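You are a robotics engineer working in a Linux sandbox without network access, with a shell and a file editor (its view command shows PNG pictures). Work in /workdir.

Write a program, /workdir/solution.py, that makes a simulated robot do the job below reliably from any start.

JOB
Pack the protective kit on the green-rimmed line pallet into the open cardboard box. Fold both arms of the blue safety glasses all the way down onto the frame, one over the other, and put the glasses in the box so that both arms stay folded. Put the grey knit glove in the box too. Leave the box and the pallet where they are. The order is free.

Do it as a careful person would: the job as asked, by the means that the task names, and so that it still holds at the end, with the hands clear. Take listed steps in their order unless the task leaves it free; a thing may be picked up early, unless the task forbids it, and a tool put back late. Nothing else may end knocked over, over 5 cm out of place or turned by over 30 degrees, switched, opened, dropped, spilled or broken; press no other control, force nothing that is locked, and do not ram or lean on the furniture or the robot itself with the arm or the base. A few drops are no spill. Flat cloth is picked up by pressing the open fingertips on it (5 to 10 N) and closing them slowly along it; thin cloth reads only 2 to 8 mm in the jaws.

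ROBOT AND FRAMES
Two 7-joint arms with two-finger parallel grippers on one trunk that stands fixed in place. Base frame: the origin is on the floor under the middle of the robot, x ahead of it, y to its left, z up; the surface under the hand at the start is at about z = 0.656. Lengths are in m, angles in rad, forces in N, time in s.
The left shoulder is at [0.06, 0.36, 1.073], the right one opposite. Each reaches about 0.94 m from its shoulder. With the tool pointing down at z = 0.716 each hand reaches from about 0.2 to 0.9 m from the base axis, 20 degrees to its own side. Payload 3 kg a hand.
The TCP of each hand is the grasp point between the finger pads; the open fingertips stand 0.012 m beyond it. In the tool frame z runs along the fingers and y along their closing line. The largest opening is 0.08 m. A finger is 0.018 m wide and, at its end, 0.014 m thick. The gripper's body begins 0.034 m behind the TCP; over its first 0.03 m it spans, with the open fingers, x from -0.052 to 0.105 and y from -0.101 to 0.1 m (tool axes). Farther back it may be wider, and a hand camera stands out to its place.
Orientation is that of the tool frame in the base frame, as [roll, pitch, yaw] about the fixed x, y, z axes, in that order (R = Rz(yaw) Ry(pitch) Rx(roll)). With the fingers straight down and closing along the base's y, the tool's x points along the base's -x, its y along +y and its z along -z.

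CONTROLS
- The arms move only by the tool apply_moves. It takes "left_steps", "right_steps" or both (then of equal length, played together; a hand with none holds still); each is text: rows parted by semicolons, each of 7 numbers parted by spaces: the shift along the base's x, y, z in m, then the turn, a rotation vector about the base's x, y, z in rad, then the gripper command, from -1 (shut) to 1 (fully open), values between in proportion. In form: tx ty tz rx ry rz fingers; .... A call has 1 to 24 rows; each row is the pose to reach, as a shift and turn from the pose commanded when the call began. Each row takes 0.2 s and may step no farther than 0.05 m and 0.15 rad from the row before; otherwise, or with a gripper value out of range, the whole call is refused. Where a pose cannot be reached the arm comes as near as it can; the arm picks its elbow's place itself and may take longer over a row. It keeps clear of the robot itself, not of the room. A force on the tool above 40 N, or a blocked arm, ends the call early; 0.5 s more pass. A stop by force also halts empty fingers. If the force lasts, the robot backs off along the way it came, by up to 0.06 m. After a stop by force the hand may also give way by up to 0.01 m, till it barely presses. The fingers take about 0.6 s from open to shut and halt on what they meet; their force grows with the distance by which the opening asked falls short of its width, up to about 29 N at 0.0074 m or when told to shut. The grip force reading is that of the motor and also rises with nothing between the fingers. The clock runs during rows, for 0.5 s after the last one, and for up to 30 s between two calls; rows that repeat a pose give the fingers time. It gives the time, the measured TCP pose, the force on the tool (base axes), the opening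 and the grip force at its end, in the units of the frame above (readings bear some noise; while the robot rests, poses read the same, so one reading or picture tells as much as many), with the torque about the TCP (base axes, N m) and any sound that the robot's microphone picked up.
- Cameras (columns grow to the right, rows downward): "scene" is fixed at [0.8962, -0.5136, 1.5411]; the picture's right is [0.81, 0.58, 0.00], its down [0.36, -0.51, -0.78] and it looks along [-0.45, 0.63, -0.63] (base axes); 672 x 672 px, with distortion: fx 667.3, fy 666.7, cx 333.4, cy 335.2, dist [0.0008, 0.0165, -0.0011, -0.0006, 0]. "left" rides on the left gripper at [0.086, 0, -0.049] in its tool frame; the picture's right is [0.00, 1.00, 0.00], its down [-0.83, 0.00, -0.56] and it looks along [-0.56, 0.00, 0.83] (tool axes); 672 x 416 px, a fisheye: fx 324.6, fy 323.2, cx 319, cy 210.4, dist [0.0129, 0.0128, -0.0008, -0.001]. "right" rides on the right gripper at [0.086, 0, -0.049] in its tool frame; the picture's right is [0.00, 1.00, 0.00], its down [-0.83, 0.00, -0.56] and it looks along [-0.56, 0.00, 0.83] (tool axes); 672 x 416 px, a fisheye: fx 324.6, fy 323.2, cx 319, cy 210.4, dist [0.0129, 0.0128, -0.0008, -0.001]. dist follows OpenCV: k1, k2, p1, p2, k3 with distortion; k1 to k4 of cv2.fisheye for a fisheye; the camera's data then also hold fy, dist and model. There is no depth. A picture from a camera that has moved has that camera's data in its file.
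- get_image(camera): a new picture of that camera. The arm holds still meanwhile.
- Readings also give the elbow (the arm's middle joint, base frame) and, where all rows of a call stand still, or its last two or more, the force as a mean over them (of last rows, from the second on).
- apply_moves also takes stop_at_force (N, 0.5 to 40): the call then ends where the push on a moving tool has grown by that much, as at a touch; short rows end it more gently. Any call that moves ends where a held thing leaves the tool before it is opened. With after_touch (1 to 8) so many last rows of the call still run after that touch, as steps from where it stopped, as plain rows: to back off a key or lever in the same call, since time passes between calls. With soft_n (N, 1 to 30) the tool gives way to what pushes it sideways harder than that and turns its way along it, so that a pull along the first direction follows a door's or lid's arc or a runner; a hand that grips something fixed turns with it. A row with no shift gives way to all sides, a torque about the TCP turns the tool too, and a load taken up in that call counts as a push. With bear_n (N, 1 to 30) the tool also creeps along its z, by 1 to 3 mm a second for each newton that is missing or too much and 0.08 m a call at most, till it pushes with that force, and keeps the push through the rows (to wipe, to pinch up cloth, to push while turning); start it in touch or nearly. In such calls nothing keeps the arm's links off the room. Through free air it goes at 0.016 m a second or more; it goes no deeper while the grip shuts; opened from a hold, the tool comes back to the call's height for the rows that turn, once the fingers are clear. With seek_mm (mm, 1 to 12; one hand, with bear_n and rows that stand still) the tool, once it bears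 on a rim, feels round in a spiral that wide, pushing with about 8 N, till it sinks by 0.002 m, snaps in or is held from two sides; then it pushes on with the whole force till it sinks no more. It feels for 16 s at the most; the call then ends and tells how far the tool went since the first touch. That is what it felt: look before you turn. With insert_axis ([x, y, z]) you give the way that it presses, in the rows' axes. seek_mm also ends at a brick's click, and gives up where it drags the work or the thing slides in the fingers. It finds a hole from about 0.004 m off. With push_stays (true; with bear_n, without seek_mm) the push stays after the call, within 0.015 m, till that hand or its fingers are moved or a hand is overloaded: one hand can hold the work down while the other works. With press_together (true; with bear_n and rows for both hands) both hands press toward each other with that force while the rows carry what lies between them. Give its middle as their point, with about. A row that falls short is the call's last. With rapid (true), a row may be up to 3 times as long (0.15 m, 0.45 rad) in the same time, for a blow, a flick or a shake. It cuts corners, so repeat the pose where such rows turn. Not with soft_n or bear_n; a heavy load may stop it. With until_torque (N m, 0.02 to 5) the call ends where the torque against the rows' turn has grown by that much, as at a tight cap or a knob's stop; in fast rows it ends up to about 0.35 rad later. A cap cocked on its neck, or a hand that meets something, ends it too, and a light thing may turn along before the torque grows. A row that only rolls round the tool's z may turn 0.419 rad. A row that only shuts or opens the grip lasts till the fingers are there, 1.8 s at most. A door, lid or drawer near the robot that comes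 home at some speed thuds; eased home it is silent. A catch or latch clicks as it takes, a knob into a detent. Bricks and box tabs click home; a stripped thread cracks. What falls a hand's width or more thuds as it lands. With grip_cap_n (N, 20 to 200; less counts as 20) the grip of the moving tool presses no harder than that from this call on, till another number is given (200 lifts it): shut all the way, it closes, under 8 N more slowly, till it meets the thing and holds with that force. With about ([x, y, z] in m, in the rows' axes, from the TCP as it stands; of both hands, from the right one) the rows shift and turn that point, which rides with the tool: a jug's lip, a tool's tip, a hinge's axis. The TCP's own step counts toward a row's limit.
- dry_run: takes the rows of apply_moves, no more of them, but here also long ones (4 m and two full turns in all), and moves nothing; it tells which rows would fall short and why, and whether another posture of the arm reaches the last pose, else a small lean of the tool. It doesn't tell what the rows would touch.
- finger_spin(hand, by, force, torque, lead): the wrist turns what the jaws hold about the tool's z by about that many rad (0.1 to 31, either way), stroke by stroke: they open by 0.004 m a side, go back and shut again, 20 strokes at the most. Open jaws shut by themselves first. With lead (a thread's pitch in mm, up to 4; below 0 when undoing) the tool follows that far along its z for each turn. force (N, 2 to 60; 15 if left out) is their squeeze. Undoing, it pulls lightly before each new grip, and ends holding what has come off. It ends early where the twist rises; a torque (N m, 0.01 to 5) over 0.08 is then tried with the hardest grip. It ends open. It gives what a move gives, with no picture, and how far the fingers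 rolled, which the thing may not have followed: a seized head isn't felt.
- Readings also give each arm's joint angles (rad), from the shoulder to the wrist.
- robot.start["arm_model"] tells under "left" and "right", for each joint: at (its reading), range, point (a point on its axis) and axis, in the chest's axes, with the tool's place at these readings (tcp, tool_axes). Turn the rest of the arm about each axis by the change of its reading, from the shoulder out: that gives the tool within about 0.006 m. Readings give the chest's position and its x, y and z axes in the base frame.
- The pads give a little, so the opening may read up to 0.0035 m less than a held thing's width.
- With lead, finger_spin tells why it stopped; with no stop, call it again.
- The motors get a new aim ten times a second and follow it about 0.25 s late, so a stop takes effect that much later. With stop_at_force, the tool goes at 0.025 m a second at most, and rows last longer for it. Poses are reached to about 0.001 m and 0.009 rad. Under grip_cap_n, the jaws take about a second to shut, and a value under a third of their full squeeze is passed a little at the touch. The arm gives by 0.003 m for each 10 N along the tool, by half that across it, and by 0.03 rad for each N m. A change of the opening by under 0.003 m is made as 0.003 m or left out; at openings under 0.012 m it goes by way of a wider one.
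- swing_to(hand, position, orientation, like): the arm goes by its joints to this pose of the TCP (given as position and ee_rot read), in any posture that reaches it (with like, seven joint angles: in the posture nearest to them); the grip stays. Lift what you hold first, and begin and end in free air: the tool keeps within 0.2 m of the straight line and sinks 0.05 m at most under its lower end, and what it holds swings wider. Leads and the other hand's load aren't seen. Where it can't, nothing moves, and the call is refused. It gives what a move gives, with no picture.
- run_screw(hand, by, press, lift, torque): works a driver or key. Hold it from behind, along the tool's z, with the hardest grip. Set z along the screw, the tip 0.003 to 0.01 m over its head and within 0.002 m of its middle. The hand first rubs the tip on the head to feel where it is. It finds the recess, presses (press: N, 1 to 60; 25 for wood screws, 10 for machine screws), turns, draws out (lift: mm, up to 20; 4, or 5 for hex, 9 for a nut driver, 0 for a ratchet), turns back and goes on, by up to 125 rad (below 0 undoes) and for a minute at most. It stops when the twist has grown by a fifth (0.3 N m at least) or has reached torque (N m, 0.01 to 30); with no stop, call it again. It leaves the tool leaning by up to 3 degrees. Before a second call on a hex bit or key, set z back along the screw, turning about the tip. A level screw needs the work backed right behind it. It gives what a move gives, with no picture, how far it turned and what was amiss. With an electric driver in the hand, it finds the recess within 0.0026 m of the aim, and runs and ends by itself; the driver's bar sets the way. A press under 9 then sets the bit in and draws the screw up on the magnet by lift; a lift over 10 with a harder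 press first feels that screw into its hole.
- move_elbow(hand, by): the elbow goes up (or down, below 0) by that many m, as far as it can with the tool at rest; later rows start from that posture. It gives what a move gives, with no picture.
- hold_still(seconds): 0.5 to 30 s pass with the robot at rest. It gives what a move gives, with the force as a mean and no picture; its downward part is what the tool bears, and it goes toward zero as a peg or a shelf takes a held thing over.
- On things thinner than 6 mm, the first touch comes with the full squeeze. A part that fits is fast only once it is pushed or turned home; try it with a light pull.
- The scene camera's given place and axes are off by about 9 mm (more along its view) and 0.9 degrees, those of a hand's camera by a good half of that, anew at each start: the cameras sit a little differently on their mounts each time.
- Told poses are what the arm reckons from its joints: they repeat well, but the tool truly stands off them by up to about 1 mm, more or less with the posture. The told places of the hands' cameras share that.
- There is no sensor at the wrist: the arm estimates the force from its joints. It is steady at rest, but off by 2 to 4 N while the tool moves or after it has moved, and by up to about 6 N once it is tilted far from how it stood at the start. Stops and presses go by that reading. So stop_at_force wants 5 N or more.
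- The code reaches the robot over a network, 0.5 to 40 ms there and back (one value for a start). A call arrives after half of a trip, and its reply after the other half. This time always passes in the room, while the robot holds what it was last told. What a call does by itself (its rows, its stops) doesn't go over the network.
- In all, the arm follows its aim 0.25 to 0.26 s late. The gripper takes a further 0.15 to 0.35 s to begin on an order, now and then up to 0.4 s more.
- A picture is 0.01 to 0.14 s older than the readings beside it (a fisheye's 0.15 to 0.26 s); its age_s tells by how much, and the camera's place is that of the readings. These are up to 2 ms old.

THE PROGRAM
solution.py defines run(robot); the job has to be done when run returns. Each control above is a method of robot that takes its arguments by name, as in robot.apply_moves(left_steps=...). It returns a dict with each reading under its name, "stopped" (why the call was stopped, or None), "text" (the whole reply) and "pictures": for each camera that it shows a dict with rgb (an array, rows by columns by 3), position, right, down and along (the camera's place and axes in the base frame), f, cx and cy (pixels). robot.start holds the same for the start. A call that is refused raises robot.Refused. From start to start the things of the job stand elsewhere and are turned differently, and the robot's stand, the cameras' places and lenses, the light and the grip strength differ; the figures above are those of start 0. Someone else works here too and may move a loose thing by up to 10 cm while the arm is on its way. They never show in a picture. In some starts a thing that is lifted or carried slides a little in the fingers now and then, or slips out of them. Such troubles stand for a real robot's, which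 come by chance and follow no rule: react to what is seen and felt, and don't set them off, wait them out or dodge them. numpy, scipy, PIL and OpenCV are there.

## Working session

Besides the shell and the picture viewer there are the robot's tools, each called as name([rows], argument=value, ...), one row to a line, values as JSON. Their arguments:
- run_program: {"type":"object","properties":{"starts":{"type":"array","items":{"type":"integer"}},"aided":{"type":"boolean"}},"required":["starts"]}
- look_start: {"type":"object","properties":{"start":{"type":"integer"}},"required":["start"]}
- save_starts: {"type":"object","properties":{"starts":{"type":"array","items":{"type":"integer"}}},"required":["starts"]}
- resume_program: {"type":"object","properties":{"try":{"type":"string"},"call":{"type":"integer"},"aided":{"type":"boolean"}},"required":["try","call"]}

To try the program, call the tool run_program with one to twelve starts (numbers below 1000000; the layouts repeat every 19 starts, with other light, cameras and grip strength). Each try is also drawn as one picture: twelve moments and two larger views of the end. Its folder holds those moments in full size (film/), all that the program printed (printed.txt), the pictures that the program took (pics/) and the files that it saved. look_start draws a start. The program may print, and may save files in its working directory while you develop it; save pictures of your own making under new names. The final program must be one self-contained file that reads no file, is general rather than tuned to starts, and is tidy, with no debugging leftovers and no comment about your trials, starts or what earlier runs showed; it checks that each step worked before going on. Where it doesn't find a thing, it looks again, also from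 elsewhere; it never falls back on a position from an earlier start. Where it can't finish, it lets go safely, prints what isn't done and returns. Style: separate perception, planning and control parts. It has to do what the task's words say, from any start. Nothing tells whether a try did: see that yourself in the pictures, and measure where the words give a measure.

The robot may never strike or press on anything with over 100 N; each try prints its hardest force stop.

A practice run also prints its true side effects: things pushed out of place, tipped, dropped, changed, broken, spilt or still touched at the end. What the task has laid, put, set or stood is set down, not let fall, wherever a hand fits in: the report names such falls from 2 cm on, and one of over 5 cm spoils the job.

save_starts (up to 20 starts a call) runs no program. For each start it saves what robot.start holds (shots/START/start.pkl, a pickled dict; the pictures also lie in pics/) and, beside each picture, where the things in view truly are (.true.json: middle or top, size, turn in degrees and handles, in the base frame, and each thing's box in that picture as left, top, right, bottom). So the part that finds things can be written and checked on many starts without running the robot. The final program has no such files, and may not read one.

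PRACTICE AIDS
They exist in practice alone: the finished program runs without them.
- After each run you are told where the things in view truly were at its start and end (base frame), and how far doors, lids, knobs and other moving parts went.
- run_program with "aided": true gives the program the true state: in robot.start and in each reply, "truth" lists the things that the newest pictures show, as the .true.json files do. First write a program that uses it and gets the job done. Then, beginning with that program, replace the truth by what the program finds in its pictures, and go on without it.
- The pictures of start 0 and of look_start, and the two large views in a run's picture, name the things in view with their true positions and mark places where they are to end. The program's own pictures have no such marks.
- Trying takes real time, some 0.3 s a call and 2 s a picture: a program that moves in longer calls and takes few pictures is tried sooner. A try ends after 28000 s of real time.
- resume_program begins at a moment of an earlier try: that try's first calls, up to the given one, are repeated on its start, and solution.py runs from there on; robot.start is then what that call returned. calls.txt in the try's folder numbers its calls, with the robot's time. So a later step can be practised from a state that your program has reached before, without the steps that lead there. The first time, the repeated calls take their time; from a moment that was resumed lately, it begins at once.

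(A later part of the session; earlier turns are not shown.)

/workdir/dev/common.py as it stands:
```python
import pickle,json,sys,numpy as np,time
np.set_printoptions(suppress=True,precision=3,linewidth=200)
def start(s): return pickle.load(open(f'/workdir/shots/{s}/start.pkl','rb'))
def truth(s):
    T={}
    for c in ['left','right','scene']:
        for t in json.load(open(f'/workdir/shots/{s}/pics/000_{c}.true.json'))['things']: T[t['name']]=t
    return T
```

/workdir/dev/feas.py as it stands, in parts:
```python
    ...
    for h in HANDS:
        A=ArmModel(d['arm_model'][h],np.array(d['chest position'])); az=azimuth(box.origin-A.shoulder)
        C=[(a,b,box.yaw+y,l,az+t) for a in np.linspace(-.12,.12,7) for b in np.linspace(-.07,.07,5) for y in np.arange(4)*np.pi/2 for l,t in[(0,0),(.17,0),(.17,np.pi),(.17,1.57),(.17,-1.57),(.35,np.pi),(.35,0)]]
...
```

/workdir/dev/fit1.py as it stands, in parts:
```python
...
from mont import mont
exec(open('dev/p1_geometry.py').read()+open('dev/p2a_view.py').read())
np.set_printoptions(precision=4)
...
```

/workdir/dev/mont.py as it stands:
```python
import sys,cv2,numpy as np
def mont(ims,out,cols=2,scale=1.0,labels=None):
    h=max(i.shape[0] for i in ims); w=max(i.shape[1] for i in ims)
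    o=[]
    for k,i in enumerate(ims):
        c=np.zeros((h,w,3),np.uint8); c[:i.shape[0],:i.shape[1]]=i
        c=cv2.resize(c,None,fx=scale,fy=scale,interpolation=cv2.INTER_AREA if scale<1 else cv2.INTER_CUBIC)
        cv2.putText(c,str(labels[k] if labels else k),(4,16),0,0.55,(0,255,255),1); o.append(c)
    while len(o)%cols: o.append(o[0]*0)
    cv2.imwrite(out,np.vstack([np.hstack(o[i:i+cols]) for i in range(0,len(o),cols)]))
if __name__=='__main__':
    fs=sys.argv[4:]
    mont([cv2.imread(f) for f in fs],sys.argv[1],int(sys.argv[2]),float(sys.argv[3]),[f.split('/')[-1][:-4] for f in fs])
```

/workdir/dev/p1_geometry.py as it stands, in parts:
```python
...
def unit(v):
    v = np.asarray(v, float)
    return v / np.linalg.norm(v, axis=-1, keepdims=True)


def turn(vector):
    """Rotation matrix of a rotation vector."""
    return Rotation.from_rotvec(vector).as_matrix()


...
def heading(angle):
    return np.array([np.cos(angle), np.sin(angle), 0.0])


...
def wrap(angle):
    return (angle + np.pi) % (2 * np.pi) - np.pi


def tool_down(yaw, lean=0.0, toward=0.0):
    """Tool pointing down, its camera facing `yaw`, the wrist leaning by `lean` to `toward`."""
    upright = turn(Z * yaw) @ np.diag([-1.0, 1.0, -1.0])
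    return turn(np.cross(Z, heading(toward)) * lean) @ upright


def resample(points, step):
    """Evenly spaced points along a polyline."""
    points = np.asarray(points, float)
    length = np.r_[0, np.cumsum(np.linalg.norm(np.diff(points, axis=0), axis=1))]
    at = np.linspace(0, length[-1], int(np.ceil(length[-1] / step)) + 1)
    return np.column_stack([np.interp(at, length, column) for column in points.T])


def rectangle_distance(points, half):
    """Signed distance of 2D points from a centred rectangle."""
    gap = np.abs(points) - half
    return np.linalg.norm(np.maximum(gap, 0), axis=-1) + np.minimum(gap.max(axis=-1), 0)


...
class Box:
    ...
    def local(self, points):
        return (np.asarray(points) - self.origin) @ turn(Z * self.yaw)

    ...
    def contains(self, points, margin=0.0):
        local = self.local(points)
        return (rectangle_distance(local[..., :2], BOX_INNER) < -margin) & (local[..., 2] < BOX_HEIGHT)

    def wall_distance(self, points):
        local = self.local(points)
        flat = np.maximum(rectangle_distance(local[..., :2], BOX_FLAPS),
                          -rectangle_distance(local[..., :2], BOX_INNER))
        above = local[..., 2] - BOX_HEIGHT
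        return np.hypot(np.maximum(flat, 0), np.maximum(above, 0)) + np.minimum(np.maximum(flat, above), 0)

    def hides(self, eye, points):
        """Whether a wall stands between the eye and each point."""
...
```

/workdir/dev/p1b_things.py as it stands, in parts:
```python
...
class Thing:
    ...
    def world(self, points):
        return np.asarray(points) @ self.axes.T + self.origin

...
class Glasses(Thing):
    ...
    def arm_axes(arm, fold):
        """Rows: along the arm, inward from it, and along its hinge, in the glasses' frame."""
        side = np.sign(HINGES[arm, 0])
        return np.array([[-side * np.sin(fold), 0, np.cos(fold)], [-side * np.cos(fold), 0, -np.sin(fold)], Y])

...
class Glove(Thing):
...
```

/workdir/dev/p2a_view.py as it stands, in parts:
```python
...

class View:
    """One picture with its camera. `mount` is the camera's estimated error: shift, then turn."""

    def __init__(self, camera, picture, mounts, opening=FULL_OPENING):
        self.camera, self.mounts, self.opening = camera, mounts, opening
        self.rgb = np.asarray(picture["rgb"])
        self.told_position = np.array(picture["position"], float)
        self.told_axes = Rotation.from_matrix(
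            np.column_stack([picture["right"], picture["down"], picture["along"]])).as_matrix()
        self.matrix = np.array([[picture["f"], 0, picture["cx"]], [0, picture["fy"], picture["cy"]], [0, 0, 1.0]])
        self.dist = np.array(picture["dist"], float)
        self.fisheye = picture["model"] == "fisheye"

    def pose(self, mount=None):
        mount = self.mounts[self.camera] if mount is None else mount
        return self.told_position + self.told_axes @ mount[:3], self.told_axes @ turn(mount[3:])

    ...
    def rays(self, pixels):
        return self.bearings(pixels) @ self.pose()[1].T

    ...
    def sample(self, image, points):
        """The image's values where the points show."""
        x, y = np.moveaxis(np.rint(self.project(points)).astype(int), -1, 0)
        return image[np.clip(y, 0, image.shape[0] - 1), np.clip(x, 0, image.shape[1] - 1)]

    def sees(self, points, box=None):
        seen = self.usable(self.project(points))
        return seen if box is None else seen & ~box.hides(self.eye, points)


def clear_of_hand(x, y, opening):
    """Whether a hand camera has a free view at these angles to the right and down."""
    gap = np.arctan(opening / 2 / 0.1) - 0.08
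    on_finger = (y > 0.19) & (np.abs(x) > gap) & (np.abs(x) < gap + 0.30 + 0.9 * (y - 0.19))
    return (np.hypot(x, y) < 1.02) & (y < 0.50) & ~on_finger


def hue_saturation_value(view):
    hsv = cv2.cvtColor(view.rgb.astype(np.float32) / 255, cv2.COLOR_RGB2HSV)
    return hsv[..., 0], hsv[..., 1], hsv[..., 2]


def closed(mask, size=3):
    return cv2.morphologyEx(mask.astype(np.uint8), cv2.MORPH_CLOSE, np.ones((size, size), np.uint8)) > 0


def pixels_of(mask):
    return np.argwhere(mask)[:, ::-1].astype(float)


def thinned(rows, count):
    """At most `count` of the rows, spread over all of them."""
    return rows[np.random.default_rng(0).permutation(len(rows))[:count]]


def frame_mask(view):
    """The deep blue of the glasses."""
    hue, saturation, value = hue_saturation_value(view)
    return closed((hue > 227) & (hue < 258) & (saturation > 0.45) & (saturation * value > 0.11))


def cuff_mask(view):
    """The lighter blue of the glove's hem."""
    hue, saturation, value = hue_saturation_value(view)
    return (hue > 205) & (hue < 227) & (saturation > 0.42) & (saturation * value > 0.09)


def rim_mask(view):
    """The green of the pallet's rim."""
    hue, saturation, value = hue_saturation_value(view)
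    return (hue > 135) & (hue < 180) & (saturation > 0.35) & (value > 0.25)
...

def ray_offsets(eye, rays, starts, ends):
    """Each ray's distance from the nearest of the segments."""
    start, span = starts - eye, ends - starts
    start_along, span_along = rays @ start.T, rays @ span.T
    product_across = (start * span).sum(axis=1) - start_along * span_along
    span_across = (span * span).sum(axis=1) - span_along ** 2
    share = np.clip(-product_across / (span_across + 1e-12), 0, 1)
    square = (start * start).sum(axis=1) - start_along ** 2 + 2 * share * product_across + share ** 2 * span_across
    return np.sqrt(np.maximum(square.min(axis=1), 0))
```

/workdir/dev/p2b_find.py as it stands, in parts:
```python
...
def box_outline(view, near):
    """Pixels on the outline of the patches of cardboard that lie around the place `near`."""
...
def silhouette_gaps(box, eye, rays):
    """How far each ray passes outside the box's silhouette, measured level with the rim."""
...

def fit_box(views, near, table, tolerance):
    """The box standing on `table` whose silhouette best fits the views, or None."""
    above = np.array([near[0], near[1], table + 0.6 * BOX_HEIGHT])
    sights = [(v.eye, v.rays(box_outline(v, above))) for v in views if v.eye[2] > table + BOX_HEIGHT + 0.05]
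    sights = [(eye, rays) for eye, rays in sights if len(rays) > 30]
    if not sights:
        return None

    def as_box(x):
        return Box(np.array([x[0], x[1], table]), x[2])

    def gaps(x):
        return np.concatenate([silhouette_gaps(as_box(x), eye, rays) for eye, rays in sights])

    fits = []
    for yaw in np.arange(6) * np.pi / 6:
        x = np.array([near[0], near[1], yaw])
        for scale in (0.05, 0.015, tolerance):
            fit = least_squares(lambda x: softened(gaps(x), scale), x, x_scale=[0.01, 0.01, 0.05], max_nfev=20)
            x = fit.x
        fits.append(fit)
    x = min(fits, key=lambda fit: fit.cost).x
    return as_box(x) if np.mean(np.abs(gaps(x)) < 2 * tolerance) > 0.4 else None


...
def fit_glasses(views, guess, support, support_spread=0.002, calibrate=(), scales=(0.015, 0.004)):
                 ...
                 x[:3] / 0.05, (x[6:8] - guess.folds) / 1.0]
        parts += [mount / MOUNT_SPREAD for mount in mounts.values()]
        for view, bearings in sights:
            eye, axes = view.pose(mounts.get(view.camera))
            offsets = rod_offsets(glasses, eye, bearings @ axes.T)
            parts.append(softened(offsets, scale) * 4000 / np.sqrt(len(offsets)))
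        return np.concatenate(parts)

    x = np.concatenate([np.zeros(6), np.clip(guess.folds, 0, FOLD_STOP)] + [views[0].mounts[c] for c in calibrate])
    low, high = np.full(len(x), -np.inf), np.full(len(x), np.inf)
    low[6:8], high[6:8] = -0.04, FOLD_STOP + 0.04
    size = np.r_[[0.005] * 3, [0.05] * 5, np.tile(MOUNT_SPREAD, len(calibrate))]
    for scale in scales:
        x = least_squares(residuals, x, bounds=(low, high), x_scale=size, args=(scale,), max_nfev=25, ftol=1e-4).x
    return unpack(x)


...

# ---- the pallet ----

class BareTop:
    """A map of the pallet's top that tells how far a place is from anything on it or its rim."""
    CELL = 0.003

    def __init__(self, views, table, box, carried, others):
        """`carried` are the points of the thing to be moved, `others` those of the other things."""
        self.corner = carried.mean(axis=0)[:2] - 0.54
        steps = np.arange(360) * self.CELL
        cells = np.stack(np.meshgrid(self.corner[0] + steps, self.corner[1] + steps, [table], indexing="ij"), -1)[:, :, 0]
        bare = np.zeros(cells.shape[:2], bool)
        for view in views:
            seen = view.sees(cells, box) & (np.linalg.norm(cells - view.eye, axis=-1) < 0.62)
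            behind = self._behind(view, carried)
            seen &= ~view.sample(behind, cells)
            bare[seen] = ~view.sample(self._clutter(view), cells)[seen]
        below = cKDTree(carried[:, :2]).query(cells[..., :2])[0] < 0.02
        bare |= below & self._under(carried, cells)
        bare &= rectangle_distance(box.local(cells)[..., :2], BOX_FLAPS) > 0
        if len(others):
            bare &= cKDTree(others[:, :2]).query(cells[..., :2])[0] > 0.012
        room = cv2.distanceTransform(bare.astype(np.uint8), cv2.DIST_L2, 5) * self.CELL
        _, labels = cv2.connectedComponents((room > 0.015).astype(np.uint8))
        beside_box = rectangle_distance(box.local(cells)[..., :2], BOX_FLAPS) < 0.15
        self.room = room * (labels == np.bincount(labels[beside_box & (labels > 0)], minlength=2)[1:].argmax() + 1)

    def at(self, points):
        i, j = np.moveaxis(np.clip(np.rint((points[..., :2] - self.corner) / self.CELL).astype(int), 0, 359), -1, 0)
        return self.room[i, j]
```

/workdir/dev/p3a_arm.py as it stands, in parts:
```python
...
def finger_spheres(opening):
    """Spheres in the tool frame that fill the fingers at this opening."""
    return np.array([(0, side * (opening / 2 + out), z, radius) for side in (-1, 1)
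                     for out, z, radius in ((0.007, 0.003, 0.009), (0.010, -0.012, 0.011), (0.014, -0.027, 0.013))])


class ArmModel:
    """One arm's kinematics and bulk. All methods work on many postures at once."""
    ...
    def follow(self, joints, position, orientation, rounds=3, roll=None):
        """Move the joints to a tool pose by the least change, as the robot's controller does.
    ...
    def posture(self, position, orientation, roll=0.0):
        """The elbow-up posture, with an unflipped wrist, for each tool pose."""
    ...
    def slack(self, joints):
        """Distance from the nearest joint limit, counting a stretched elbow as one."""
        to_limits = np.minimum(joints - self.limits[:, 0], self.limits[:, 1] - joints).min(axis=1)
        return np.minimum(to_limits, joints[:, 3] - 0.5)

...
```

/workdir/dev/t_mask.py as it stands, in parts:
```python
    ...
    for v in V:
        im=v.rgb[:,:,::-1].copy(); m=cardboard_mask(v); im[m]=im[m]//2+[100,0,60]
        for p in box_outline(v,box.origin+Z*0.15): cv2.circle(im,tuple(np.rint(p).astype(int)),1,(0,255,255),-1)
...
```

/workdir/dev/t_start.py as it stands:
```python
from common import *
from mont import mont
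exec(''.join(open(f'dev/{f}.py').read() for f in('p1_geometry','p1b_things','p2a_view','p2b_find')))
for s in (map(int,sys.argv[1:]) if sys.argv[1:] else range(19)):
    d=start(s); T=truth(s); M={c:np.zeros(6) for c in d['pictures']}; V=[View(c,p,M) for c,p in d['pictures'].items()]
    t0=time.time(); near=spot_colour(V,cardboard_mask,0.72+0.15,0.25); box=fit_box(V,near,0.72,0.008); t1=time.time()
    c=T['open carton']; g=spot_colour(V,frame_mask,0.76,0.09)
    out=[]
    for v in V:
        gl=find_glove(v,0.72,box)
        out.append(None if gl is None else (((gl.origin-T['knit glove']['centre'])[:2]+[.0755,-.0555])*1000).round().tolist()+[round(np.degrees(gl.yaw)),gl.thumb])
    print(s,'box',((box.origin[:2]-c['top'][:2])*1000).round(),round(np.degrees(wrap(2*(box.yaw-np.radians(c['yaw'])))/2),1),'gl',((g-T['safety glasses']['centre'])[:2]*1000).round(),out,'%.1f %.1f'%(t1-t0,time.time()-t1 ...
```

View /workdir/tmp/a.png

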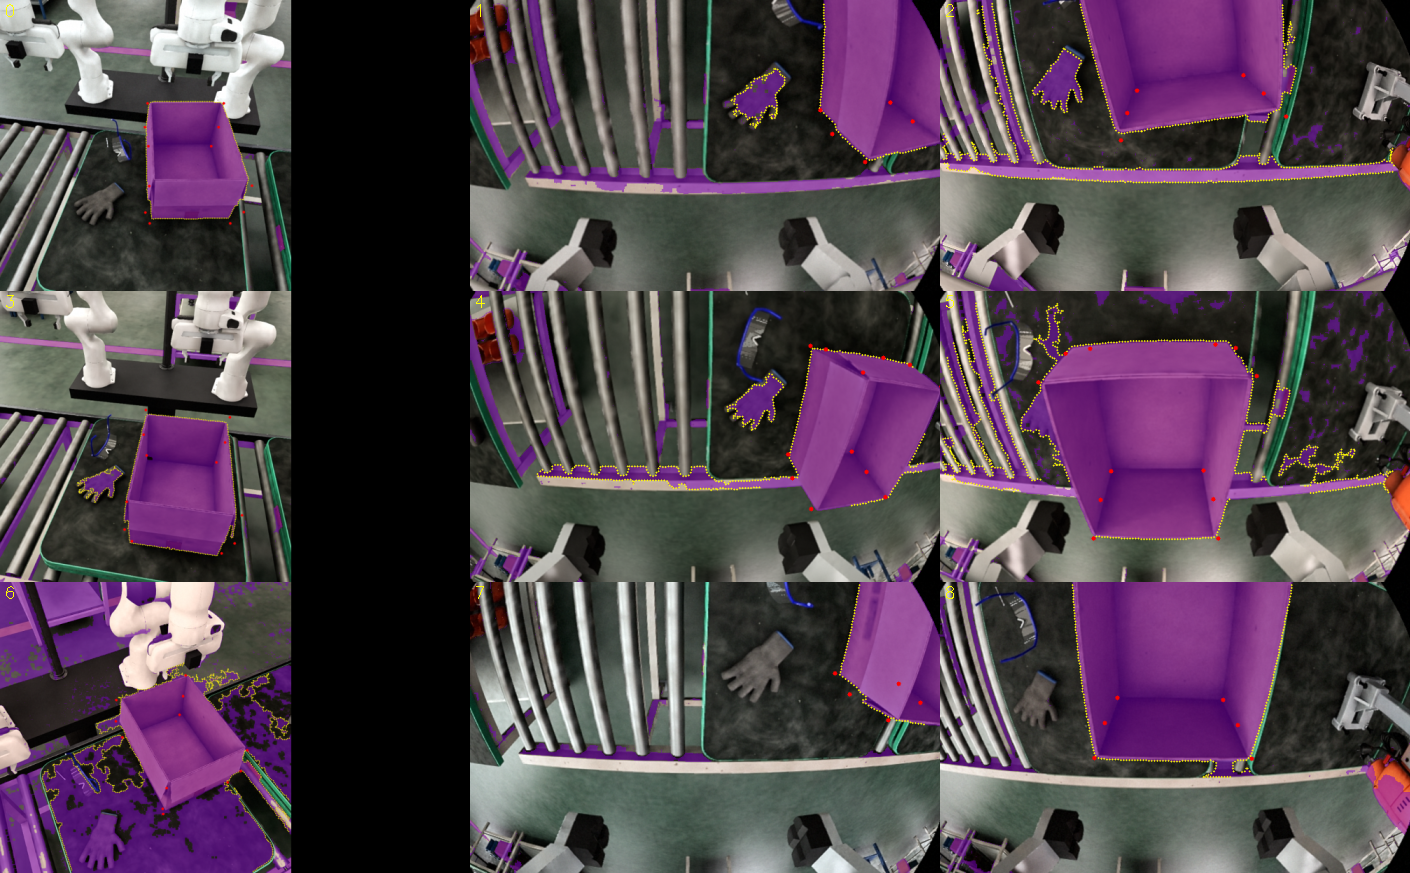

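```bash
cd /workdir; python3 - <<'EOF'
s=open('dev/p2a_view.py').read()
s=s.replace('''class View:
    """One picture with its camera. `mount` is the camera's estimated error: shift, then turn."""

    def __init__(self, camera, picture, mounts, opening=FULL_OPENING):
        self.camera, self.mounts, self.opening = camera, mounts, opening
        self.rgb = np.asarray(picture["rgb"])
''','''class Camera:
    """What is learned about one camera: its colour balance and the error of its mount."""

    def __init__(self, picture):
        self.mount = np.zeros(6)    # shift, then turn, in the camera's own axes
        self.gains = self._white_balance(np.asarray(picture["rgb"], float).reshape(-1, 3))

    @staticmethod
    def _white_balance(colours):
        """Channel gains that make the light, nearly colourless parts of a picture grey."""
        colours = colours[(colours.max(axis=1) < 250) & (colours.min(axis=1) > 0.7 * colours.max(axis=1))]
        light = np.log(colours[colours.sum(axis=1) >= np.percentile(colours.sum(axis=1), 80)] + 1)
        return np.exp(-np.median(light - light.mean(axis=1, keepdims=True), axis=0))


class View:
    """One picture, colour-balanced, with the place and lens of its camera."""

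    def __init__(self, camera, picture, opening=FULL_OPENING):
        self.camera, self.opening = camera, opening
        self.rgb = (np.asarray(picture["rgb"]) * camera.gains).astype(np.float32)
        self.hue, self.saturation, self.value = cv2.split(cv2.cvtColor(self.rgb / 255, cv2.COLOR_RGB2HSV))
''').replace("self.mounts[self.camera] if","self.camera.mount if")
a=s.index("def hue_saturation_value"); b=s.index("def closed(")
s=s[:a]+'''def colour_mask(view, hues, saturation, chroma):
    return ((view.hue > hues[0]) & (view.hue < hues[1]) & (view.saturation > saturation)
            & (view.saturation * view.value > chroma))


'''+s[b:]
a=s.index("def frame_mask"); b=s.index("def ray_offsets")
s=s[:a]+'''def frame_mask(view):
    """The deep blue of the glasses."""
    return closed(colour_mask(view, (227, 258), 0.45, 0.11))


def cuff_mask(view):
    """The lighter blue of the glove's hem."""
    return colour_mask(view, (205, 227), 0.40, 0.09)


def cardboard_mask(view):
    return closed(colour_mask(view, (18, 55), 0.25, 0.05), 5)


'''+s[b:]
open('dev/p2a_view.py','w').write(s)
s=open('dev/p2b_find.py').read()
s=s.replace("[views[0].mounts[c] for c in calibrate]","[c.mount for c in calibrate]").replace("view.rgb.astype(np.float32)","view.rgb")
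open('dev/p2b_find.py','w').write(s)
for f in('t_start','t_mask'):
    s=open(f'dev/{f}.py').read()
    s=s.replace("M={c:np.zeros(6) for c in d['pictures']}; V=[View(c,p,M) for c,p in d['pictures'].items()]","V=[View(Camera(p),p) for c,p in d['pictures'].items()]").replace("v.rgb[:,:,::-1].copy()","v.rgb[:,:,::-1].clip(0,255).astype('u1').copy()")
    open(f'dev/{f}.py','w').write(s)
EOF
cat > dev/t_col.py <<'EOF'
from common import *
exec(''.join(open(f'dev/{f}.py').read() for f in('p1_geometry','p1b_things','p2a_view','p2b_find')))
S={k:[] for k in('card','glove','blue','hem')}; G=[]
for s in range(19):
    d=start(s); T=truth(s); V=[View(Camera(p),p) for c,p in d['pictures'].items()]
    c=T['open carton']; box=Box(np.array([*c['top'][:2],0.72]),np.radians(c['yaw']))
    gl=Glove(np.r_[np.array(T['knit glove']['centre'][:2])+[-.0755,.0555],.72],turn(Z*np.radians(-38.5)))
    for v in V:
        G.append(v.camera.gains)
        P=box.world(np.random.rand(3000,3)*[.33,.23,.2]-[.165,.115,-.01]); P=P[v.sees(P)]
        h,sa,va=[v.sample(x,P) for x in(v.hue,v.saturation,v.value)]; m=sa>0.12
        if m.sum()>300: S['card'].append([*np.percentile(h[m],[3,97]),*np.percentile(sa[m],[3,50]),np.percentile((sa*va)[m],3)])
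        P=gl.world(np.random.rand(300,3)*[.08,.02,0]+[.03,-.01,.02]); P=P[v.sees(P,box)]
        if len(P)>200: S['glove'].append([np.median(v.sample(x,P)) for x in(v.saturation,v.value)])
        for k,pt,rad,hs in(('blue',T['safety glasses']['centre'],.1,(222,270)),('hem',gl.origin,.04,(190,232))):
            px=pixels_of(colour_mask(v,hs,.3,.06)); r=v.rays(px); px=px[np.linalg.norm(np.cross(r,pt-v.eye),axis=1)<rad].astype(int)
            if len(px)>25: S[k].append([*np.percentile(v.hue[px[:,1],px[:,0]],[10,50,90]),*np.percentile(v.saturation[px[:,1],px[:,0]],[25,50]),np.median(v.value[px[:,1],px[:,0]])])
print('gains',np.min(G,0),np.max(G,0))
for k,a in S.items(): print(k,len(a),np.percentile(a,[0,10,50,90,100],axis=0).T.round(2).tolist())
EOF
python3 dev/t_col.py; python3 dev/t_start.py
```

```text
gains [0.895 0.976 0.934] [1.079 1.016 1.098]
card 57 [[13.38, 21.73, 26.52, 28.38, 29.4], [30.91, 31.59, 35.71, 39.3, 43.64], [0.19, 0.29, 0.39, 0.47, 0.5], [0.27, 0.41, 0.5, 0.54, 0.58], [0.04, 0.07, 0.11, 0.14, 0.15]]
glove 51 [[0.03, 0.04, 0.09, 0.12, 0.14], [0.16, 0.3, 0.37, 0.42, 0.46]]
blue 54 [[226.63, 229.44, 234.45, 237.15, 238.25], [233.03, 235.87, 237.81, 238.9, 240.49], [236.99, 237.69, 239.52, 241.52, 242.45], [0.43, 0.47, 0.54, 0.64, 0.72], [0.53, 0.62, 0.68, 0.79, 0.83], [0.21, 0.29, 0.43, 0.54, 0.59]]
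hem 51 [[210.52, 214.48, 218.43, 220.08, 220.93], [217.2, 219.28, 220.64, 222.19, 222.78], [220.67, 221.59, 223.14, 225.05, 228.72], [0.33, 0.36, 0.46, 0.48, 0.51], [0.39, 0.42, 0.54, 0.6, 0.63], [0.22, 0.31, 0.39, 0.44, 0.48]]
0 box [7. 9.] 0.9 gl [-19.   3.] [[-1.0, 2.0, -38, 1], [-4.0, -5.0, -37, 1], [-2.0, -0.0, -37, 1]] 0.4 0.5
1 box [-1.  2.] 1.5 gl [-6. 24.] [None, [-1.0, -4.0, -39, 1], [-4.0, -8.0, -39, 1]] 0.3 0.7
2 box [3. 7.] -2.4 gl [ 8. -7.] [[-1.0, 18.0, -41, 1], [1.0, -1.0, -37, 1], [-4.0, -2.0, -41, 1]] 0.4 0.5
3 box [-6. -4.] 0.9 gl [-3. 13.] [[-5.0, -3.0, -42, 1], [-8.0, -9.0, -38, 1], None] 0.3 0.4
4 box [-14.  -3.] -1.1 gl [15. 37.] [[-16.0, 1.0, -40, 1], [-3.0, -6.0, -38, 1], [-9.0, -10.0, -40, 1]] 0.3 0.5
5 box [-21.  -1.] 0.6 gl [  7. -16.] [[-14.0, 17.0, -38, 1], [-1.0, -18.0, -37, 1], None] 0.4 0.4
6 box [ 2. -2.] -2.4 gl [ -4. -18.] [[12.0, -3.0, -42, 1], [4.0, -2.0, -37, 1], None] 0.4 0.4
7 box [7. 0.] -2.0 gl [ 29. -60.] [None, [-2.0, -1.0, -38, 1], None] 0.3 0.1
8 box [-5.  5.] -1.5 gl [ -5. -15.] [[-2.0, -1.0, -40, 1], [-2.0, 4.0, -36, 1], [2.0, -3.0, -39, 1]] 0.3 0.7
9 box [14. -7.] -1.5 gl [ 21. -17.] [[21.0, -5.0, -39, 1], [-7.0, 2.0, -36, 1], [4.0, -9.0, -41, 1]] 0.3 0.5
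10 box [-25.  13.] -0.9 gl [16. -6.] [[-26.0, 2.0, -39, 1], [5.0, 2.0, -38, 1], [-3.0, 0.0, -39, 1]] 0.3 0.5
11 box [-11.  12.] -0.2 gl [-3. 29.] [[-12.0, 4.0, -39, 1], [-1.0, 3.0, -38, 1], None] 0.3 0.3
12 box [-7.  7.] -0.1 gl [17.  8.] [[-2.0, 12.0, -41, 1], [-1.0, -7.0, -38, 1], [-2.0, -3.0, -40, 1]] 0.4 0.5
13 box [  5. -21.] 0.6 gl [-13.   6.] [None, [-7.0, -3.0, -38, 1], [-9.0, -7.0, -38, 1]] 0.3 0.3
14 box [ 3. -5.] -0.5 gl [  4. -28.] [[6.0, -15.0, -41, 1], [7.0, -3.0, -37, 1], [2.0, -14.0, -40, 1]] 0.3 0.5
15 box [-10.  40.] -2.2 gl [ -4. -28.] [[-10.0, 46.0, -41, 1], [3.0, -9.0, -38, 1], None] 0.4 0.4
16 box [-3.  6.] -1.1 gl [19. 37.] [[-2.0, 11.0, -40, 1], [-1.0, 8.0, -39, 1], [3.0, -4.0, -40, 1]] 0.3 0.5
17 box [ 1. -3.] -1.1 gl [31.  7.] [None, [4.0, -6.0, -37, 1], [-4.0, -10.0, -40, 1]] 0.3 0.3
18 box [-1.  6.] 0.5 gl [ 26. -24.] [None, [9.0, -10.0, -38, 1], None] 0.4 0.3
```

```bash
cd /workdir
python3 - <<'EOF'
s=open('dev/p2b_find.py').read()
s=s[:s.index("# ---- the pallet ----")]+'''# ---- the pallet ----

def clutter_mask(view):
    """Whatever stands out from the pallet's dark top: its rim, the rollers, small parts."""
    around = cv2.medianBlur(np.clip(view.value * 255, 0, 255).astype(np.uint8), 31) / 255
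    light = (view.value > 1.5 * around + 0.07) | (view.value > 0.6) | colour_mask(view, (135, 180), 0.35, 0.08)
    _, labels, stats, _ = cv2.connectedComponentsWithStats(closed(light).astype(np.uint8))
    longest = stats[:, [cv2.CC_STAT_WIDTH, cv2.CC_STAT_HEIGHT]].max(axis=1)
    return light & (longest[labels] > 10)


class BareTop:
    """A map of the pallet's top around a place: how far each spot is from the rim or any thing."""
    CELL, CELLS = 0.003, 360

    def __init__(self, views, around, table, box):
        self.corner = np.array([around[0], around[1], table]) - (X + Y) * self.CELL * self.CELLS / 2
        cells = self.corner + self.CELL * np.moveaxis(np.indices((self.CELLS, self.CELLS, 1)), 0, -1)[:, :, 0]
        seen, taken = np.zeros((2, self.CELLS, self.CELLS), bool)
        for view in views:
            screens = cv2.dilate((frame_mask(view) | cardboard_mask(view)).astype(np.uint8), np.ones((7, 7), np.uint8))
            shown = view.sees(cells, box) & (view.sample(screens, cells) == 0)
            shown &= np.linalg.norm(cells - view.eye, axis=-1) < 0.62
            seen |= shown
            taken |= shown & view.sample(clutter_mask(view), cells)
        from_box = rectangle_distance(box.local(cells)[..., :2], BOX_FLAPS)
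        room = cv2.distanceTransform((seen & ~taken & (from_box > 0)).astype(np.uint8), cv2.DIST_L2, 5) * self.CELL
        _, regions = cv2.connectedComponents((room > 0.012).astype(np.uint8))
        pallet = np.bincount(regions[(from_box < 0.2) & (regions > 0)], minlength=2)[1:].argmax() + 1
        self.room = room * (regions == pallet)

    def room_at(self, points):
        index = np.clip(np.rint((points - self.corner)[..., :2] / self.CELL).astype(int), 0, self.CELLS - 1)
        return self.room[index[..., 0], index[..., 1]]
'''
s=s.replace('''def fit_box(views, near, table, tolerance):''','''def box_match(view, box):
    """The share of the cardboard's outline that lies on the box's silhouette; None if too little shows."""
    outline = box_outline(view, box.origin + Z * 0.6 * BOX_HEIGHT)
    if len(outline) < 60 or view.eye[2] < box.rim + 0.05:
        return None
    return np.mean(np.abs(silhouette_gaps(box, view.eye, view.rays(outline))) < 0.008)


def fit_box(views, near, table, tolerance):''')
open('dev/p2b_find.py','w').write(s)
EOF
cat > dev/p3b_plans.py <<'EOF'
NO_POINTS = np.zeros((0, 3))
WALL_GAP = 0.010            # least distance kept from the box
AMPLE_MARGIN = 0.020        # more room than this makes a path no better
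HOVER_EMPTY = 0.075         # height of the TCP over the box's rim while the arm swings
HOVER_LOADED = 0.140
HOVER_REACH = 0.71          # farthest that the TCP hovers from the shoulder


@dataclass
class Path:
    """Tool poses for one hand, starting from a hover, with the posture to start in."""
    hand: str
    positions: np.ndarray
    orientations: np.ndarray
    joints: np.ndarray
    score: float

    def poses(self, start=0, stop=None):
        return list(zip(self.positions, self.orientations))[start:stop]


@dataclass
class Hold:
    """How a thing is taken: the tool's place and heading on it, and its bulk when carried."""
    point: np.ndarray
    yaw: float
    opening: float
    widths: tuple           # what the jaws read while they hold it
    body: np.ndarray
    middle: np.ndarray
    support: float          # height of what it lies on
    release_lift: float     # how much higher it is let go than it was taken


def glasses_hold(glasses):
    """Across the left end of the frame, where the lens rises and neither arm meets the fingers."""
    return Hold(glasses.world([-0.052, 0.0, 0.021]), glasses.yaw, 0.07, (0.028, 0.055), glasses.points(),
                glasses.middle, glasses.lowest, 0.001)


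def glove_hold(glove):
    """Across the wrist, short of the thumb."""
    return Hold(glove.world([0.043, 0.0, 0.017]), glove.yaw, FULL_OPENING, (0.002, 0.035), glove.points(),
                glove.middle, glove.origin[2], 0.012)


def in_tool_frame(points, position, orientation, radius):
    """Points of a carried thing as spheres that ride with the tool."""
    return np.column_stack([(points - position) @ orientation, np.full(len(points), radius)])


def distance_to(points, centres):
    return cKDTree(points).query(centres)[0] if len(points) else np.full(centres.shape[:-1], np.inf)


class Planner:
    """Chooses tool paths that the arms can follow without touching anything but their work."""

    def __init__(self, start):
        chest = np.array(start["chest position"])
        self.arms = {hand: ArmModel(start["arm_model"][hand], chest) for hand in HANDS}
        self.box = None

    # ---- paths in general ----

    def descent(self, hand, position, hover, steps=6):
        """Positions from a hover straight down to `position`; a far hover is drawn in a little."""
        top = np.array([position[0], position[1], max(self.box.rim + hover, position[2])])
        out = (top - self.arms[hand].shoulder) * (X + Y)
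        start = top - unit(out) * max(np.linalg.norm(out) - HOVER_REACH, 0)
        top[2] = max(top[2] - 0.06, position[2])
        return np.vstack([start, np.linspace(top, position, steps)])

    def rank(self, hand, positions, orientations, costs, opening, others=NO_POINTS, work=None, load=None):
        """The candidates that are reachable and clear, best first, as (index, Path).

        positions is candidates x steps x 3, with one orientation for each candidate. No part of
        the arm may touch `others`. `work` gives, for each step, the points that only the fingers
        may touch. `load` are spheres in the tool frame that have to clear the box's walls.
        """
        arm, fingers = self.arms[hand], finger_spheres(opening)
        extra = fingers if load is None else np.vstack([fingers, load])
        tool = np.vstack([HAND_SPHERES, extra])
        at_end = tool[:, :3] @ orientations.transpose(0, 2, 1) + positions[:, -1:]
        alive = np.flatnonzero((self.box.wall_distance(at_end) - tool[:, 3]).min(axis=1) > WALL_GAP)
        if not len(alive):
            return []
        first = np.zeros((len(positions), 7))
        first[alive], _ = arm.posture(positions[alive, 0], orientations[alive])
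        joints, margin = first[alive], np.full(len(alive), AMPLE_MARGIN)
        for step in range(positions.shape[1]):
            joints, miss = arm.follow(joints, positions[alive, step], orientations[alive])
            centres, radii = arm.body(joints, extra)
            body = len(radii) - len(extra)
            own = body + len(fingers)
            margin = np.min([
                margin,
                (self.box.wall_distance(centres) - radii).min(axis=1) - WALL_GAP,
                (centres[:, :body, 2] - radii[:body]).min(axis=1) - self.box.floor - 0.006,
                (distance_to(others, centres[:, :own]) - radii[:own]).min(axis=1) - 2 * ROD_RADIUS,
                3 * ((distance_to(work[step] if work else NO_POINTS, centres[:, :body]) - radii[:body]).min(axis=1)
                     - ROD_RADIUS),
                0.1 * (arm.slack(joints) - 0.08),
                np.where(miss < 0.002, np.inf, -1)], axis=0)
            alive, joints, margin = alive[margin > 0], joints[margin > 0], margin[margin > 0]
            if not len(alive):
                return []
        paths = [(i, Path(hand, positions[i], np.repeat(orientations[i:i + 1], positions.shape[1], axis=0),
                          first[i], room - costs[i])) for i, room in zip(alive, margin)]
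        return sorted(paths, key=lambda pair: -pair[1].score)

    def best(self, *arguments, **options):
        paths = self.rank(*arguments, **options)
        return paths[0][1] if paths else None

    def parking(self, hand):
        """A pose beside the work, out of the other arm's way."""
        arm = self.arms[hand]
        position = arm.shoulder + [0.32, 0.12 * np.sign(arm.shoulder[1]), 0.17]
        joints, _ = arm.posture(position, tool_down(0))
        return Path(hand, position[None], tool_down(0)[None], joints[0], 0.0)

    # ---- looking ----

    def look(self, hand, points, yaws, lean=0.0, distance=0.34):
        """A hover from which the hand's camera sees the points, near one of `yaws` and the given lean."""
        middle = (points.min(axis=0) + points.max(axis=0)) / 2
        positions, orientations, costs = [], [], []
        for yaw, tilt, aim in product(np.arange(24) * np.pi / 12, (-0.2, 0.0, 0.2, 0.4, 0.55), (0.08, 0.25, 0.42)):
            orientation = tool_down(yaw, tilt, yaw)
            slope = CAMERA_PITCH - tilt - aim
            sight = heading(yaw) * np.sin(slope) - Z * np.cos(slope)
            eye_over_tcp = orientation @ CAMERA_IN_TOOL
            rise = max(distance * np.cos(slope), self.box.rim + HOVER_EMPTY + eye_over_tcp[2] - middle[2])
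            eye = middle - sight * rise / np.cos(slope)
            unseen = np.mean(self.box.hides(eye, points) | ~self._in_sight(points - eye, orientation))
            positions.append([eye - eye_over_tcp])
            orientations.append(orientation)
            costs.append(unseen + 0.1 * np.abs(wrap(yaw - np.array(yaws))).min() + 0.15 * abs(tilt - lean) + 0.1 * aim)
        return self.best(hand, np.array(positions), np.array(orientations), costs, FULL_OPENING)

    @staticmethod
    def _in_sight(offsets, orientation):
        sine, cosine = np.sin(CAMERA_PITCH), np.cos(CAMERA_PITCH)
        x, y, z = (offsets @ orientation @ np.array([[0, 1, 0], [-cosine, 0, -sine], [-sine, 0, cosine]]).T).T
        across = np.hypot(x, y) + 1e-9
        x, y = np.arctan2(across, z) * np.array([x, y]) / across
        return clear_of_hand(x, y + 0.03, FULL_OPENING) & (y > -0.58) & (np.abs(x) < 0.9)

    # ---- folding ----

    FOLD_START = 7          # steps of a folding path before the fingertip meets the arm
    FOLD_STEPS = 11

    def fold(self, hand, glasses, arm, others):
        """The shut fingertips come down behind one arm and sweep it round its hinge to the stop."""
        angles = np.linspace(glasses.folds[arm], FOLD_STOP, self.FOLD_STEPS)
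        tips = np.array(list(product((-0.009, 0.009), (-0.014, 0.014), (FINGERTIP, 0.0))))
        leans = [(0.0, 0.0)] + list(product((0.25, 0.5, 0.7), np.arange(8) * np.pi / 4))
        positions, orientations, costs = [], [], []
        for quarter, twist, (lean, toward) in product(range(4), (0.0, -0.3, 0.3), leans):
            orientation = tool_down(glasses.yaw + quarter * np.pi / 2 + twist, lean, glasses.yaw + toward)

            def touching(angle, gap):
                along, inward, _ = Glasses.arm_axes(arm, angle) @ glasses.axes.T
                radius = np.interp(angle, [0, FOLD_STOP], [0.078, 0.064])
                tip = glasses.world(HINGES[arm] - 0.0015 * Y) + along * radius - orientation[:, 2] * FINGERTIP
                depth = ((tips - Z * FINGERTIP) @ orientation.T @ inward).max()
                return tip - inward * (depth + ROD_RADIUS + gap)

            sweep = [touching(angle, 0.0) for angle in angles]
            positions.append(np.vstack([self.descent(hand, touching(angles[0], 0.018), HOVER_EMPTY), sweep,
                                        self.descent(hand, sweep[-1], HOVER_EMPTY, 4)[::-1][1:]]))
            orientations.append(orientation)
            costs.append(0.012 * lean + 0.012 * abs(twist) + 0.002 * (quarter % 2))
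        angles = np.r_[np.full(self.FOLD_START, angles[0]), angles, np.full(4, FOLD_STOP)]
        still = np.vstack([others, resample(glasses.arm(1 - arm), 0.008)]) if glasses.folds[1 - arm] < 1.3 else others
        work = [np.vstack([resample(glasses.arm(arm, angle), 0.008), glasses.world(BROW)]) for angle in angles]
        return self.best(hand, np.array(positions), np.array(orientations), costs, 0.0, still, work)

    # ---- carrying ----

    def takes(self, hand, hold, others):
        """The ways in which a hand can come down on a thing, leaning only about its closing line."""
        ways = list(product((0, np.pi), (0.0, -0.2, 0.2, -0.4, 0.4)))
        orientations = np.array([tool_down(hold.yaw + flip, lean, hold.yaw) for flip, lean in ways])
        positions = np.repeat(self.descent(hand, hold.point, HOVER_LOADED)[None], len(ways), axis=0)
        costs = [0.015 * abs(lean) for _, lean in ways]
        work = [hold.body] * positions.shape[1]
        return [path for _, path in self.rank(hand, positions, orientations, costs, hold.opening, others, work)]

    def put(self, take, hold, spots, costs, others):
        """The best way to set a held thing down at one of the spots: rows of x, y, support and turn."""
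        spins = turn(spots[:, 3:] * Z)
        base = np.array([hold.middle[0], hold.middle[1], hold.support])
        ends = spots[:, :3] + spins @ (hold.point - base) + Z * hold.release_lift
        positions = np.array([self.descent(take.hand, end, HOVER_LOADED) for end in ends])
        load = in_tool_frame(thinned(hold.body, 40), hold.point, take.orientations[-1], 0.004)
        return self.best(take.hand, positions, spins @ take.orientations[-1], costs, hold.opening, others, load=load)

    @staticmethod
    def laid_at(hold, spots):
        """The held thing's points as it would lie at each spot."""
        base = np.array([hold.middle[0], hold.middle[1], hold.support])
        return (hold.body - base) @ turn(spots[:, 3:] * Z).transpose(0, 2, 1) + spots[:, None, :3]

    def box_spots(self, hold, others, aside):
        """Spots on the box's floor and their costs; with `aside`, those that leave its middle free cost less."""
        grid = product(np.linspace(-0.12, 0.12, 13), np.linspace(-0.08, 0.08, 9), np.arange(12) * np.pi / 6)
        spots = np.array([[*self.box.world([x, y, BOX_FLOOR]), self.box.yaw + yaw - hold.yaw] for x, y, yaw in grid])
        laid = self.laid_at(hold, spots)
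        inside = self.box.contains(laid, WALL_GAP + 0.004).all(axis=1)
        spots, laid = spots[inside], laid[inside]
        apart = distance_to(others * (X + Y), laid * (X + Y))
        costs = 0.03 * np.clip(1 - apart.min(axis=1) / 0.03, 0, 1) + 0.1 * np.mean(apart < 0.012, axis=1)
        if aside:
            costs -= 0.15 * np.linalg.norm(self.box.local(laid)[..., :2], axis=-1).min(axis=1)
        return spots, costs

    def carry(self, hands, hold, spots, costs, others):
        """The best pair of paths that takes a thing and sets it down, or None."""
        pairs = []
        for hand in hands if len(spots) else ():
            for take in self.takes(hand, hold, others)[:4]:
                put = self.put(take, hold, spots, costs, others)
                if put is not None:
                    pairs.append((take, put))
        return max(pairs, key=lambda pair: pair[0].score + pair[1].score, default=None)

    def pack(self, hands, hold, others, aside=False):
        return self.carry(hands, hold, *self.box_spots(hold, others, aside), others)

    # ---- making room ----

    def glasses_workable(self, glasses, others):
        """Whether the glasses can be folded and packed from where they lie."""
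        for arm in (LEFT_ARM, RIGHT_ARM):
            if not any(self.fold(hand, glasses, arm, others) for hand in HANDS):
                return False
            glasses = replace(glasses, folds=np.where(np.arange(2) == arm, FOLD_STOP, glasses.folds))
        hold = glasses_hold(glasses)
        return any(self.pack([hand], hold, others) for hand in HANDS[::-1])

    def roomier_places(self, glasses, bare, others):
        """Shifts that bring the glasses onto bare pallet and away from the box, the likeliest first."""
        shifts = np.array([[x, y, 0] for x, y in product(np.arange(-0.3, 0.301, 0.025), repeat=2)])
        laid = glasses.world(LENS_EDGES) + shifts[:, None]
        room = np.minimum(bare.room_at(laid), distance_to(others, laid) - 0.03).min(axis=1)
        from_box = self.box.wall_distance(laid).min(axis=1)
        costs = 0.3 * np.linalg.norm(shifts, axis=1) - np.minimum(from_box, 0.15) - np.minimum(room, 0.04)
        order = np.argsort(costs)
        return shifts[order][room[order] > 0.015]

    SHIFT_START = 7         # steps of a shifting path down to the arm that is held

    def shift(self, hand, glasses, arm, shift, others):
        """Take the open glasses by the top of one arm, and move them low over the pallet."""
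        along, inward, _ = Glasses.arm_axes(arm, glasses.folds[arm]) @ glasses.axes.T
        point = glasses.world(HINGES[arm] - 0.002 * Y) + 0.086 * along + 0.002 * inward
        over = np.linspace(point, point + shift, 5) + Z * 0.02
        track = np.vstack([self.descent(hand, point, HOVER_EMPTY), over,
                           self.descent(hand, point + shift, HOVER_EMPTY, 4)[::-1]])
        moves = np.vstack([np.zeros((self.SHIFT_START, 3)), over - point, np.tile(shift, (5, 1))])
        if distance_to(others, glasses.points() + moves[:, None]).min() < 0.01:
            return None
        ways = list(product((-np.pi / 2, np.pi / 2), (0.0, -0.25, 0.25, -0.5, 0.5, -0.7, 0.7), (0.0, -0.25, 0.25)))
        orientations = np.array([turn(glasses.axes[:, 1] * roll) @ tool_down(glasses.yaw + side, lean, glasses.yaw + np.pi / 2)
                                 for side, lean, roll in ways])
        costs = [0.012 * abs(lean) + 0.1 * abs(roll) for _, lean, roll in ways]
        work = [glasses.points() + move for move in moves]
        return self.best(hand, np.repeat(track[None], len(ways), axis=0), orientations, costs, 0.04, others, work)

    def handover_spots(self, hold, bare, others):
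        """Spots on the bare pallet from which the left hand can take a thing, and their costs."""
        grid = product(np.arange(-0.39, 0.1, 0.03), np.arange(-0.21, 0.4, 0.03), np.arange(12) * np.pi / 6)
        spots = np.array([[hold.middle[0] + x, hold.middle[1] + y, hold.support, spin] for x, y, spin in grid])
        laid = self.laid_at(hold, spots)
        room = np.minimum(bare.room_at(laid), distance_to(others, laid) - 0.03).min(axis=1)
        spots, room = spots[room > 0.015], room[room > 0.015]
        if not len(spots):
            return spots, room
        points = self.laid_at(replace(hold, body=hold.point[None]), spots)[:, 0]
        positions = np.array([self.descent("left", point, HOVER_LOADED) for point in points])
        costs = np.full(len(spots), np.inf)
        for flip in (0, np.pi):
            orientations = np.array([tool_down(hold.yaw + spin + flip) for spin in spots[:, 3]])
            for i, path in self.rank("left", positions, orientations, -np.minimum(room, 0.04) / 2, hold.opening, others):
                costs[i] = min(costs[i], -path.score)
        return spots[np.isfinite(costs)], costs[np.isfinite(costs)]
EOF
cat > dev/t_plan.py <<'EOF'
from common import *
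exec(''.join(open(f'dev/{f}.py').read() for f in('p1_geometry','p1b_things','p2a_view','p2b_find','p3a_arm','p3b_plans')))
def sc(p): return '  --' if p is None else '%4.0f'%(p.score*1000)
for s in (map(int,sys.argv[1:]) if sys.argv[1:] else range(19)):
    d=start(s); T=truth(s); c=T['open carton']; P=Planner(d); P.box=Box(np.array([*c['top'][:2],0.72]),np.radians(c['yaw']))
    g=T['safety glasses']; G=Glasses(np.array([*g['centre'][:2],0.72]),turn(Z*np.radians(g['yaw'])))
    gl=Glove(np.r_[np.array(T['knit glove']['centre'][:2])+[-.0755,.0555],.72],turn(Z*np.radians(-38.5)))
    t0=time.time(); line=f'{s:2d} foldL '+''.join(sc(P.fold(h,G,0,gl.points())) for h in HANDS)
    line+=' R'+''.join(sc(P.fold(h,replace(G,folds=np.array([FOLD_STOP,0])),1,gl.points())) for h in HANDS); t1=time.time()
    F=replace(G,folds=np.array([FOLD_STOP]*2)); H=glasses_hold(F); line+=' | take'+''.join(sc((P.takes(h,H,gl.points())+[None])[0]) for h in HANDS)+' put'
    pr=[P.pack([h],H,gl.points(),True) for h in HANDS]; line+=''.join(sc(p and p[1]) for p in pr); t2=time.time()
    pr=max([p for p in pr if p],key=lambda p:p[0].score+p[1].score,default=None); oth=NO_POINTS
    if pr: oth=(H.body-H.point)@pr[0].orientations[-1]@pr[1].orientations[-1].T+pr[1].positions[-1]
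    H=glove_hold(gl); line+=' | glove take'+''.join(sc((P.takes(h,H,oth)+[None])[0]) for h in HANDS)+' put'+''.join(sc(p and p[1]) for p in [P.pack([h],H,oth) for h in HANDS])
    line+=' alone'+''.join(sc(p and p[1]) for p in [P.pack([h],H,NO_POINTS) for h in HANDS])
    line+=' | pinch'+''.join(sc(P.shift(h,G,a,np.zeros(3),gl.points())) for h in HANDS for a in(0,1))
    print(line,'t %.1f %.1f'%(t1-t0,t2-t1))
EOF
python3 dev/t_plan.py
```

```text
 0 foldL   17  12 R   2 -13 | take  20  20 put  16  23 | glove take   9   2 put -35 -46 alone  19  13 | pinch  20  --  20  -- t 0.9 0.7
 1 foldL   17  12 R  20  15 | take  20  20 put  --  18 | glove take  20  -- put  --  -- alone  --  -- | pinch  20  20  20  20 t 1.0 0.5
 2 foldL   10   6 R  18  17 | take  --  -- put  --  -- | glove take  20  17 put  10  20 alone  10  20 | pinch  20  20  -0  18 t 1.0 0.1
 3 foldL   17  17 R  12  -3 | take  20  20 put  --  16 | glove take  20  -- put  --  -- alone  --  -- | pinch  20   8  20 -24 t 1.0 0.7
 4 foldL    8  11 R   1   1 | take  17  10 put  22  23 | glove take  20   7 put   3 -11 alone  11  20 | pinch  13   8  20   8 t 0.9 0.6
 5 foldL    5  -- R  18  17 | take  --  -- put  --  -- | glove take  --  -- put  --  -- alone  --  -- | pinch  17  20 -22  20 t 1.0 0.1
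 6 foldL   17  -- R  20  20 | take  20  17 put  --  22 | glove take  13  -- put  --  -- alone  --  -- | pinch  20  20   8  20 t 1.2 0.7
 7 foldL   11  17 R  15  20 | take  16  16 put  21  22 | glove take  20  -- put   6  -- alone  17  -- | pinch  13  10  20  20 t 1.2 0.8
 8 foldL   17  10 R  20  20 | take  20  17 put   7  19 | glove take  20  -4 put   2 -29 alone   7  19 | pinch  20  20   8  20 t 1.2 0.6
 9 foldL   17  17 R  17  20 | take  20  20 put  22  26 | glove take  16  -- put  15  -- alone  16  -- | pinch  20  20  20  20 t 1.1 0.9
10 foldL   --  -- R  20  17 | take  20  -- put   7  -- | glove take  19  -- put -45  -- alone  14  -- | pinch  --  20  --  20 t 0.9 0.2
11 foldL   -7   2 R  -8 -12 | take   8  13 put  20  22 | glove take  20  10 put -33 -12 alone   8  20 | pinch  -2  --  -2  -- t 0.7 0.8
12 foldL  -10  -- R  14  12 | take  --  -- put  --  -- | glove take  20  20 put  --  20 alone  --  20 | pinch  --  20  --  20 t 0.8 0.1
13 foldL   17  12 R   9   6 | take  20  20 put  --  26 | glove take  20  -- put  --  -- alone  --  -- | pinch  20  -5  20  -5 t 0.9 0.6
14 foldL   17   7 R  15  20 | take  20  20 put  22  26 | glove take  20  -- put   1  -- alone  11  -- | pinch  20  15   8  20 t 1.0 0.7
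15 foldL   17  17 R  20  17 | take   3   3 put  --  26 | glove take  20  -- put  --  -- alone  --  -- | pinch  20  20  20  20 t 1.1 0.7
16 foldL   16  17 R  20  20 | take  20  20 put  --  24 | glove take  20  20 put -61 -31 alone   0  20 | pinch  20  20  20  20 t 1.1 0.7
17 foldL   17  17 R  10  -1 | take  20  20 put  --  25 | glove take  20  20 put  -- -32 alone  --  20 | pinch  20   1  20 -25 t 0.9 0.7
18 foldL   17  17 R  20  20 | take  20  20 put  --  12 | glove take  17  -- put  --  -- alone  --  -- | pinch  20  20  20  20 t 1.1 0.6
```

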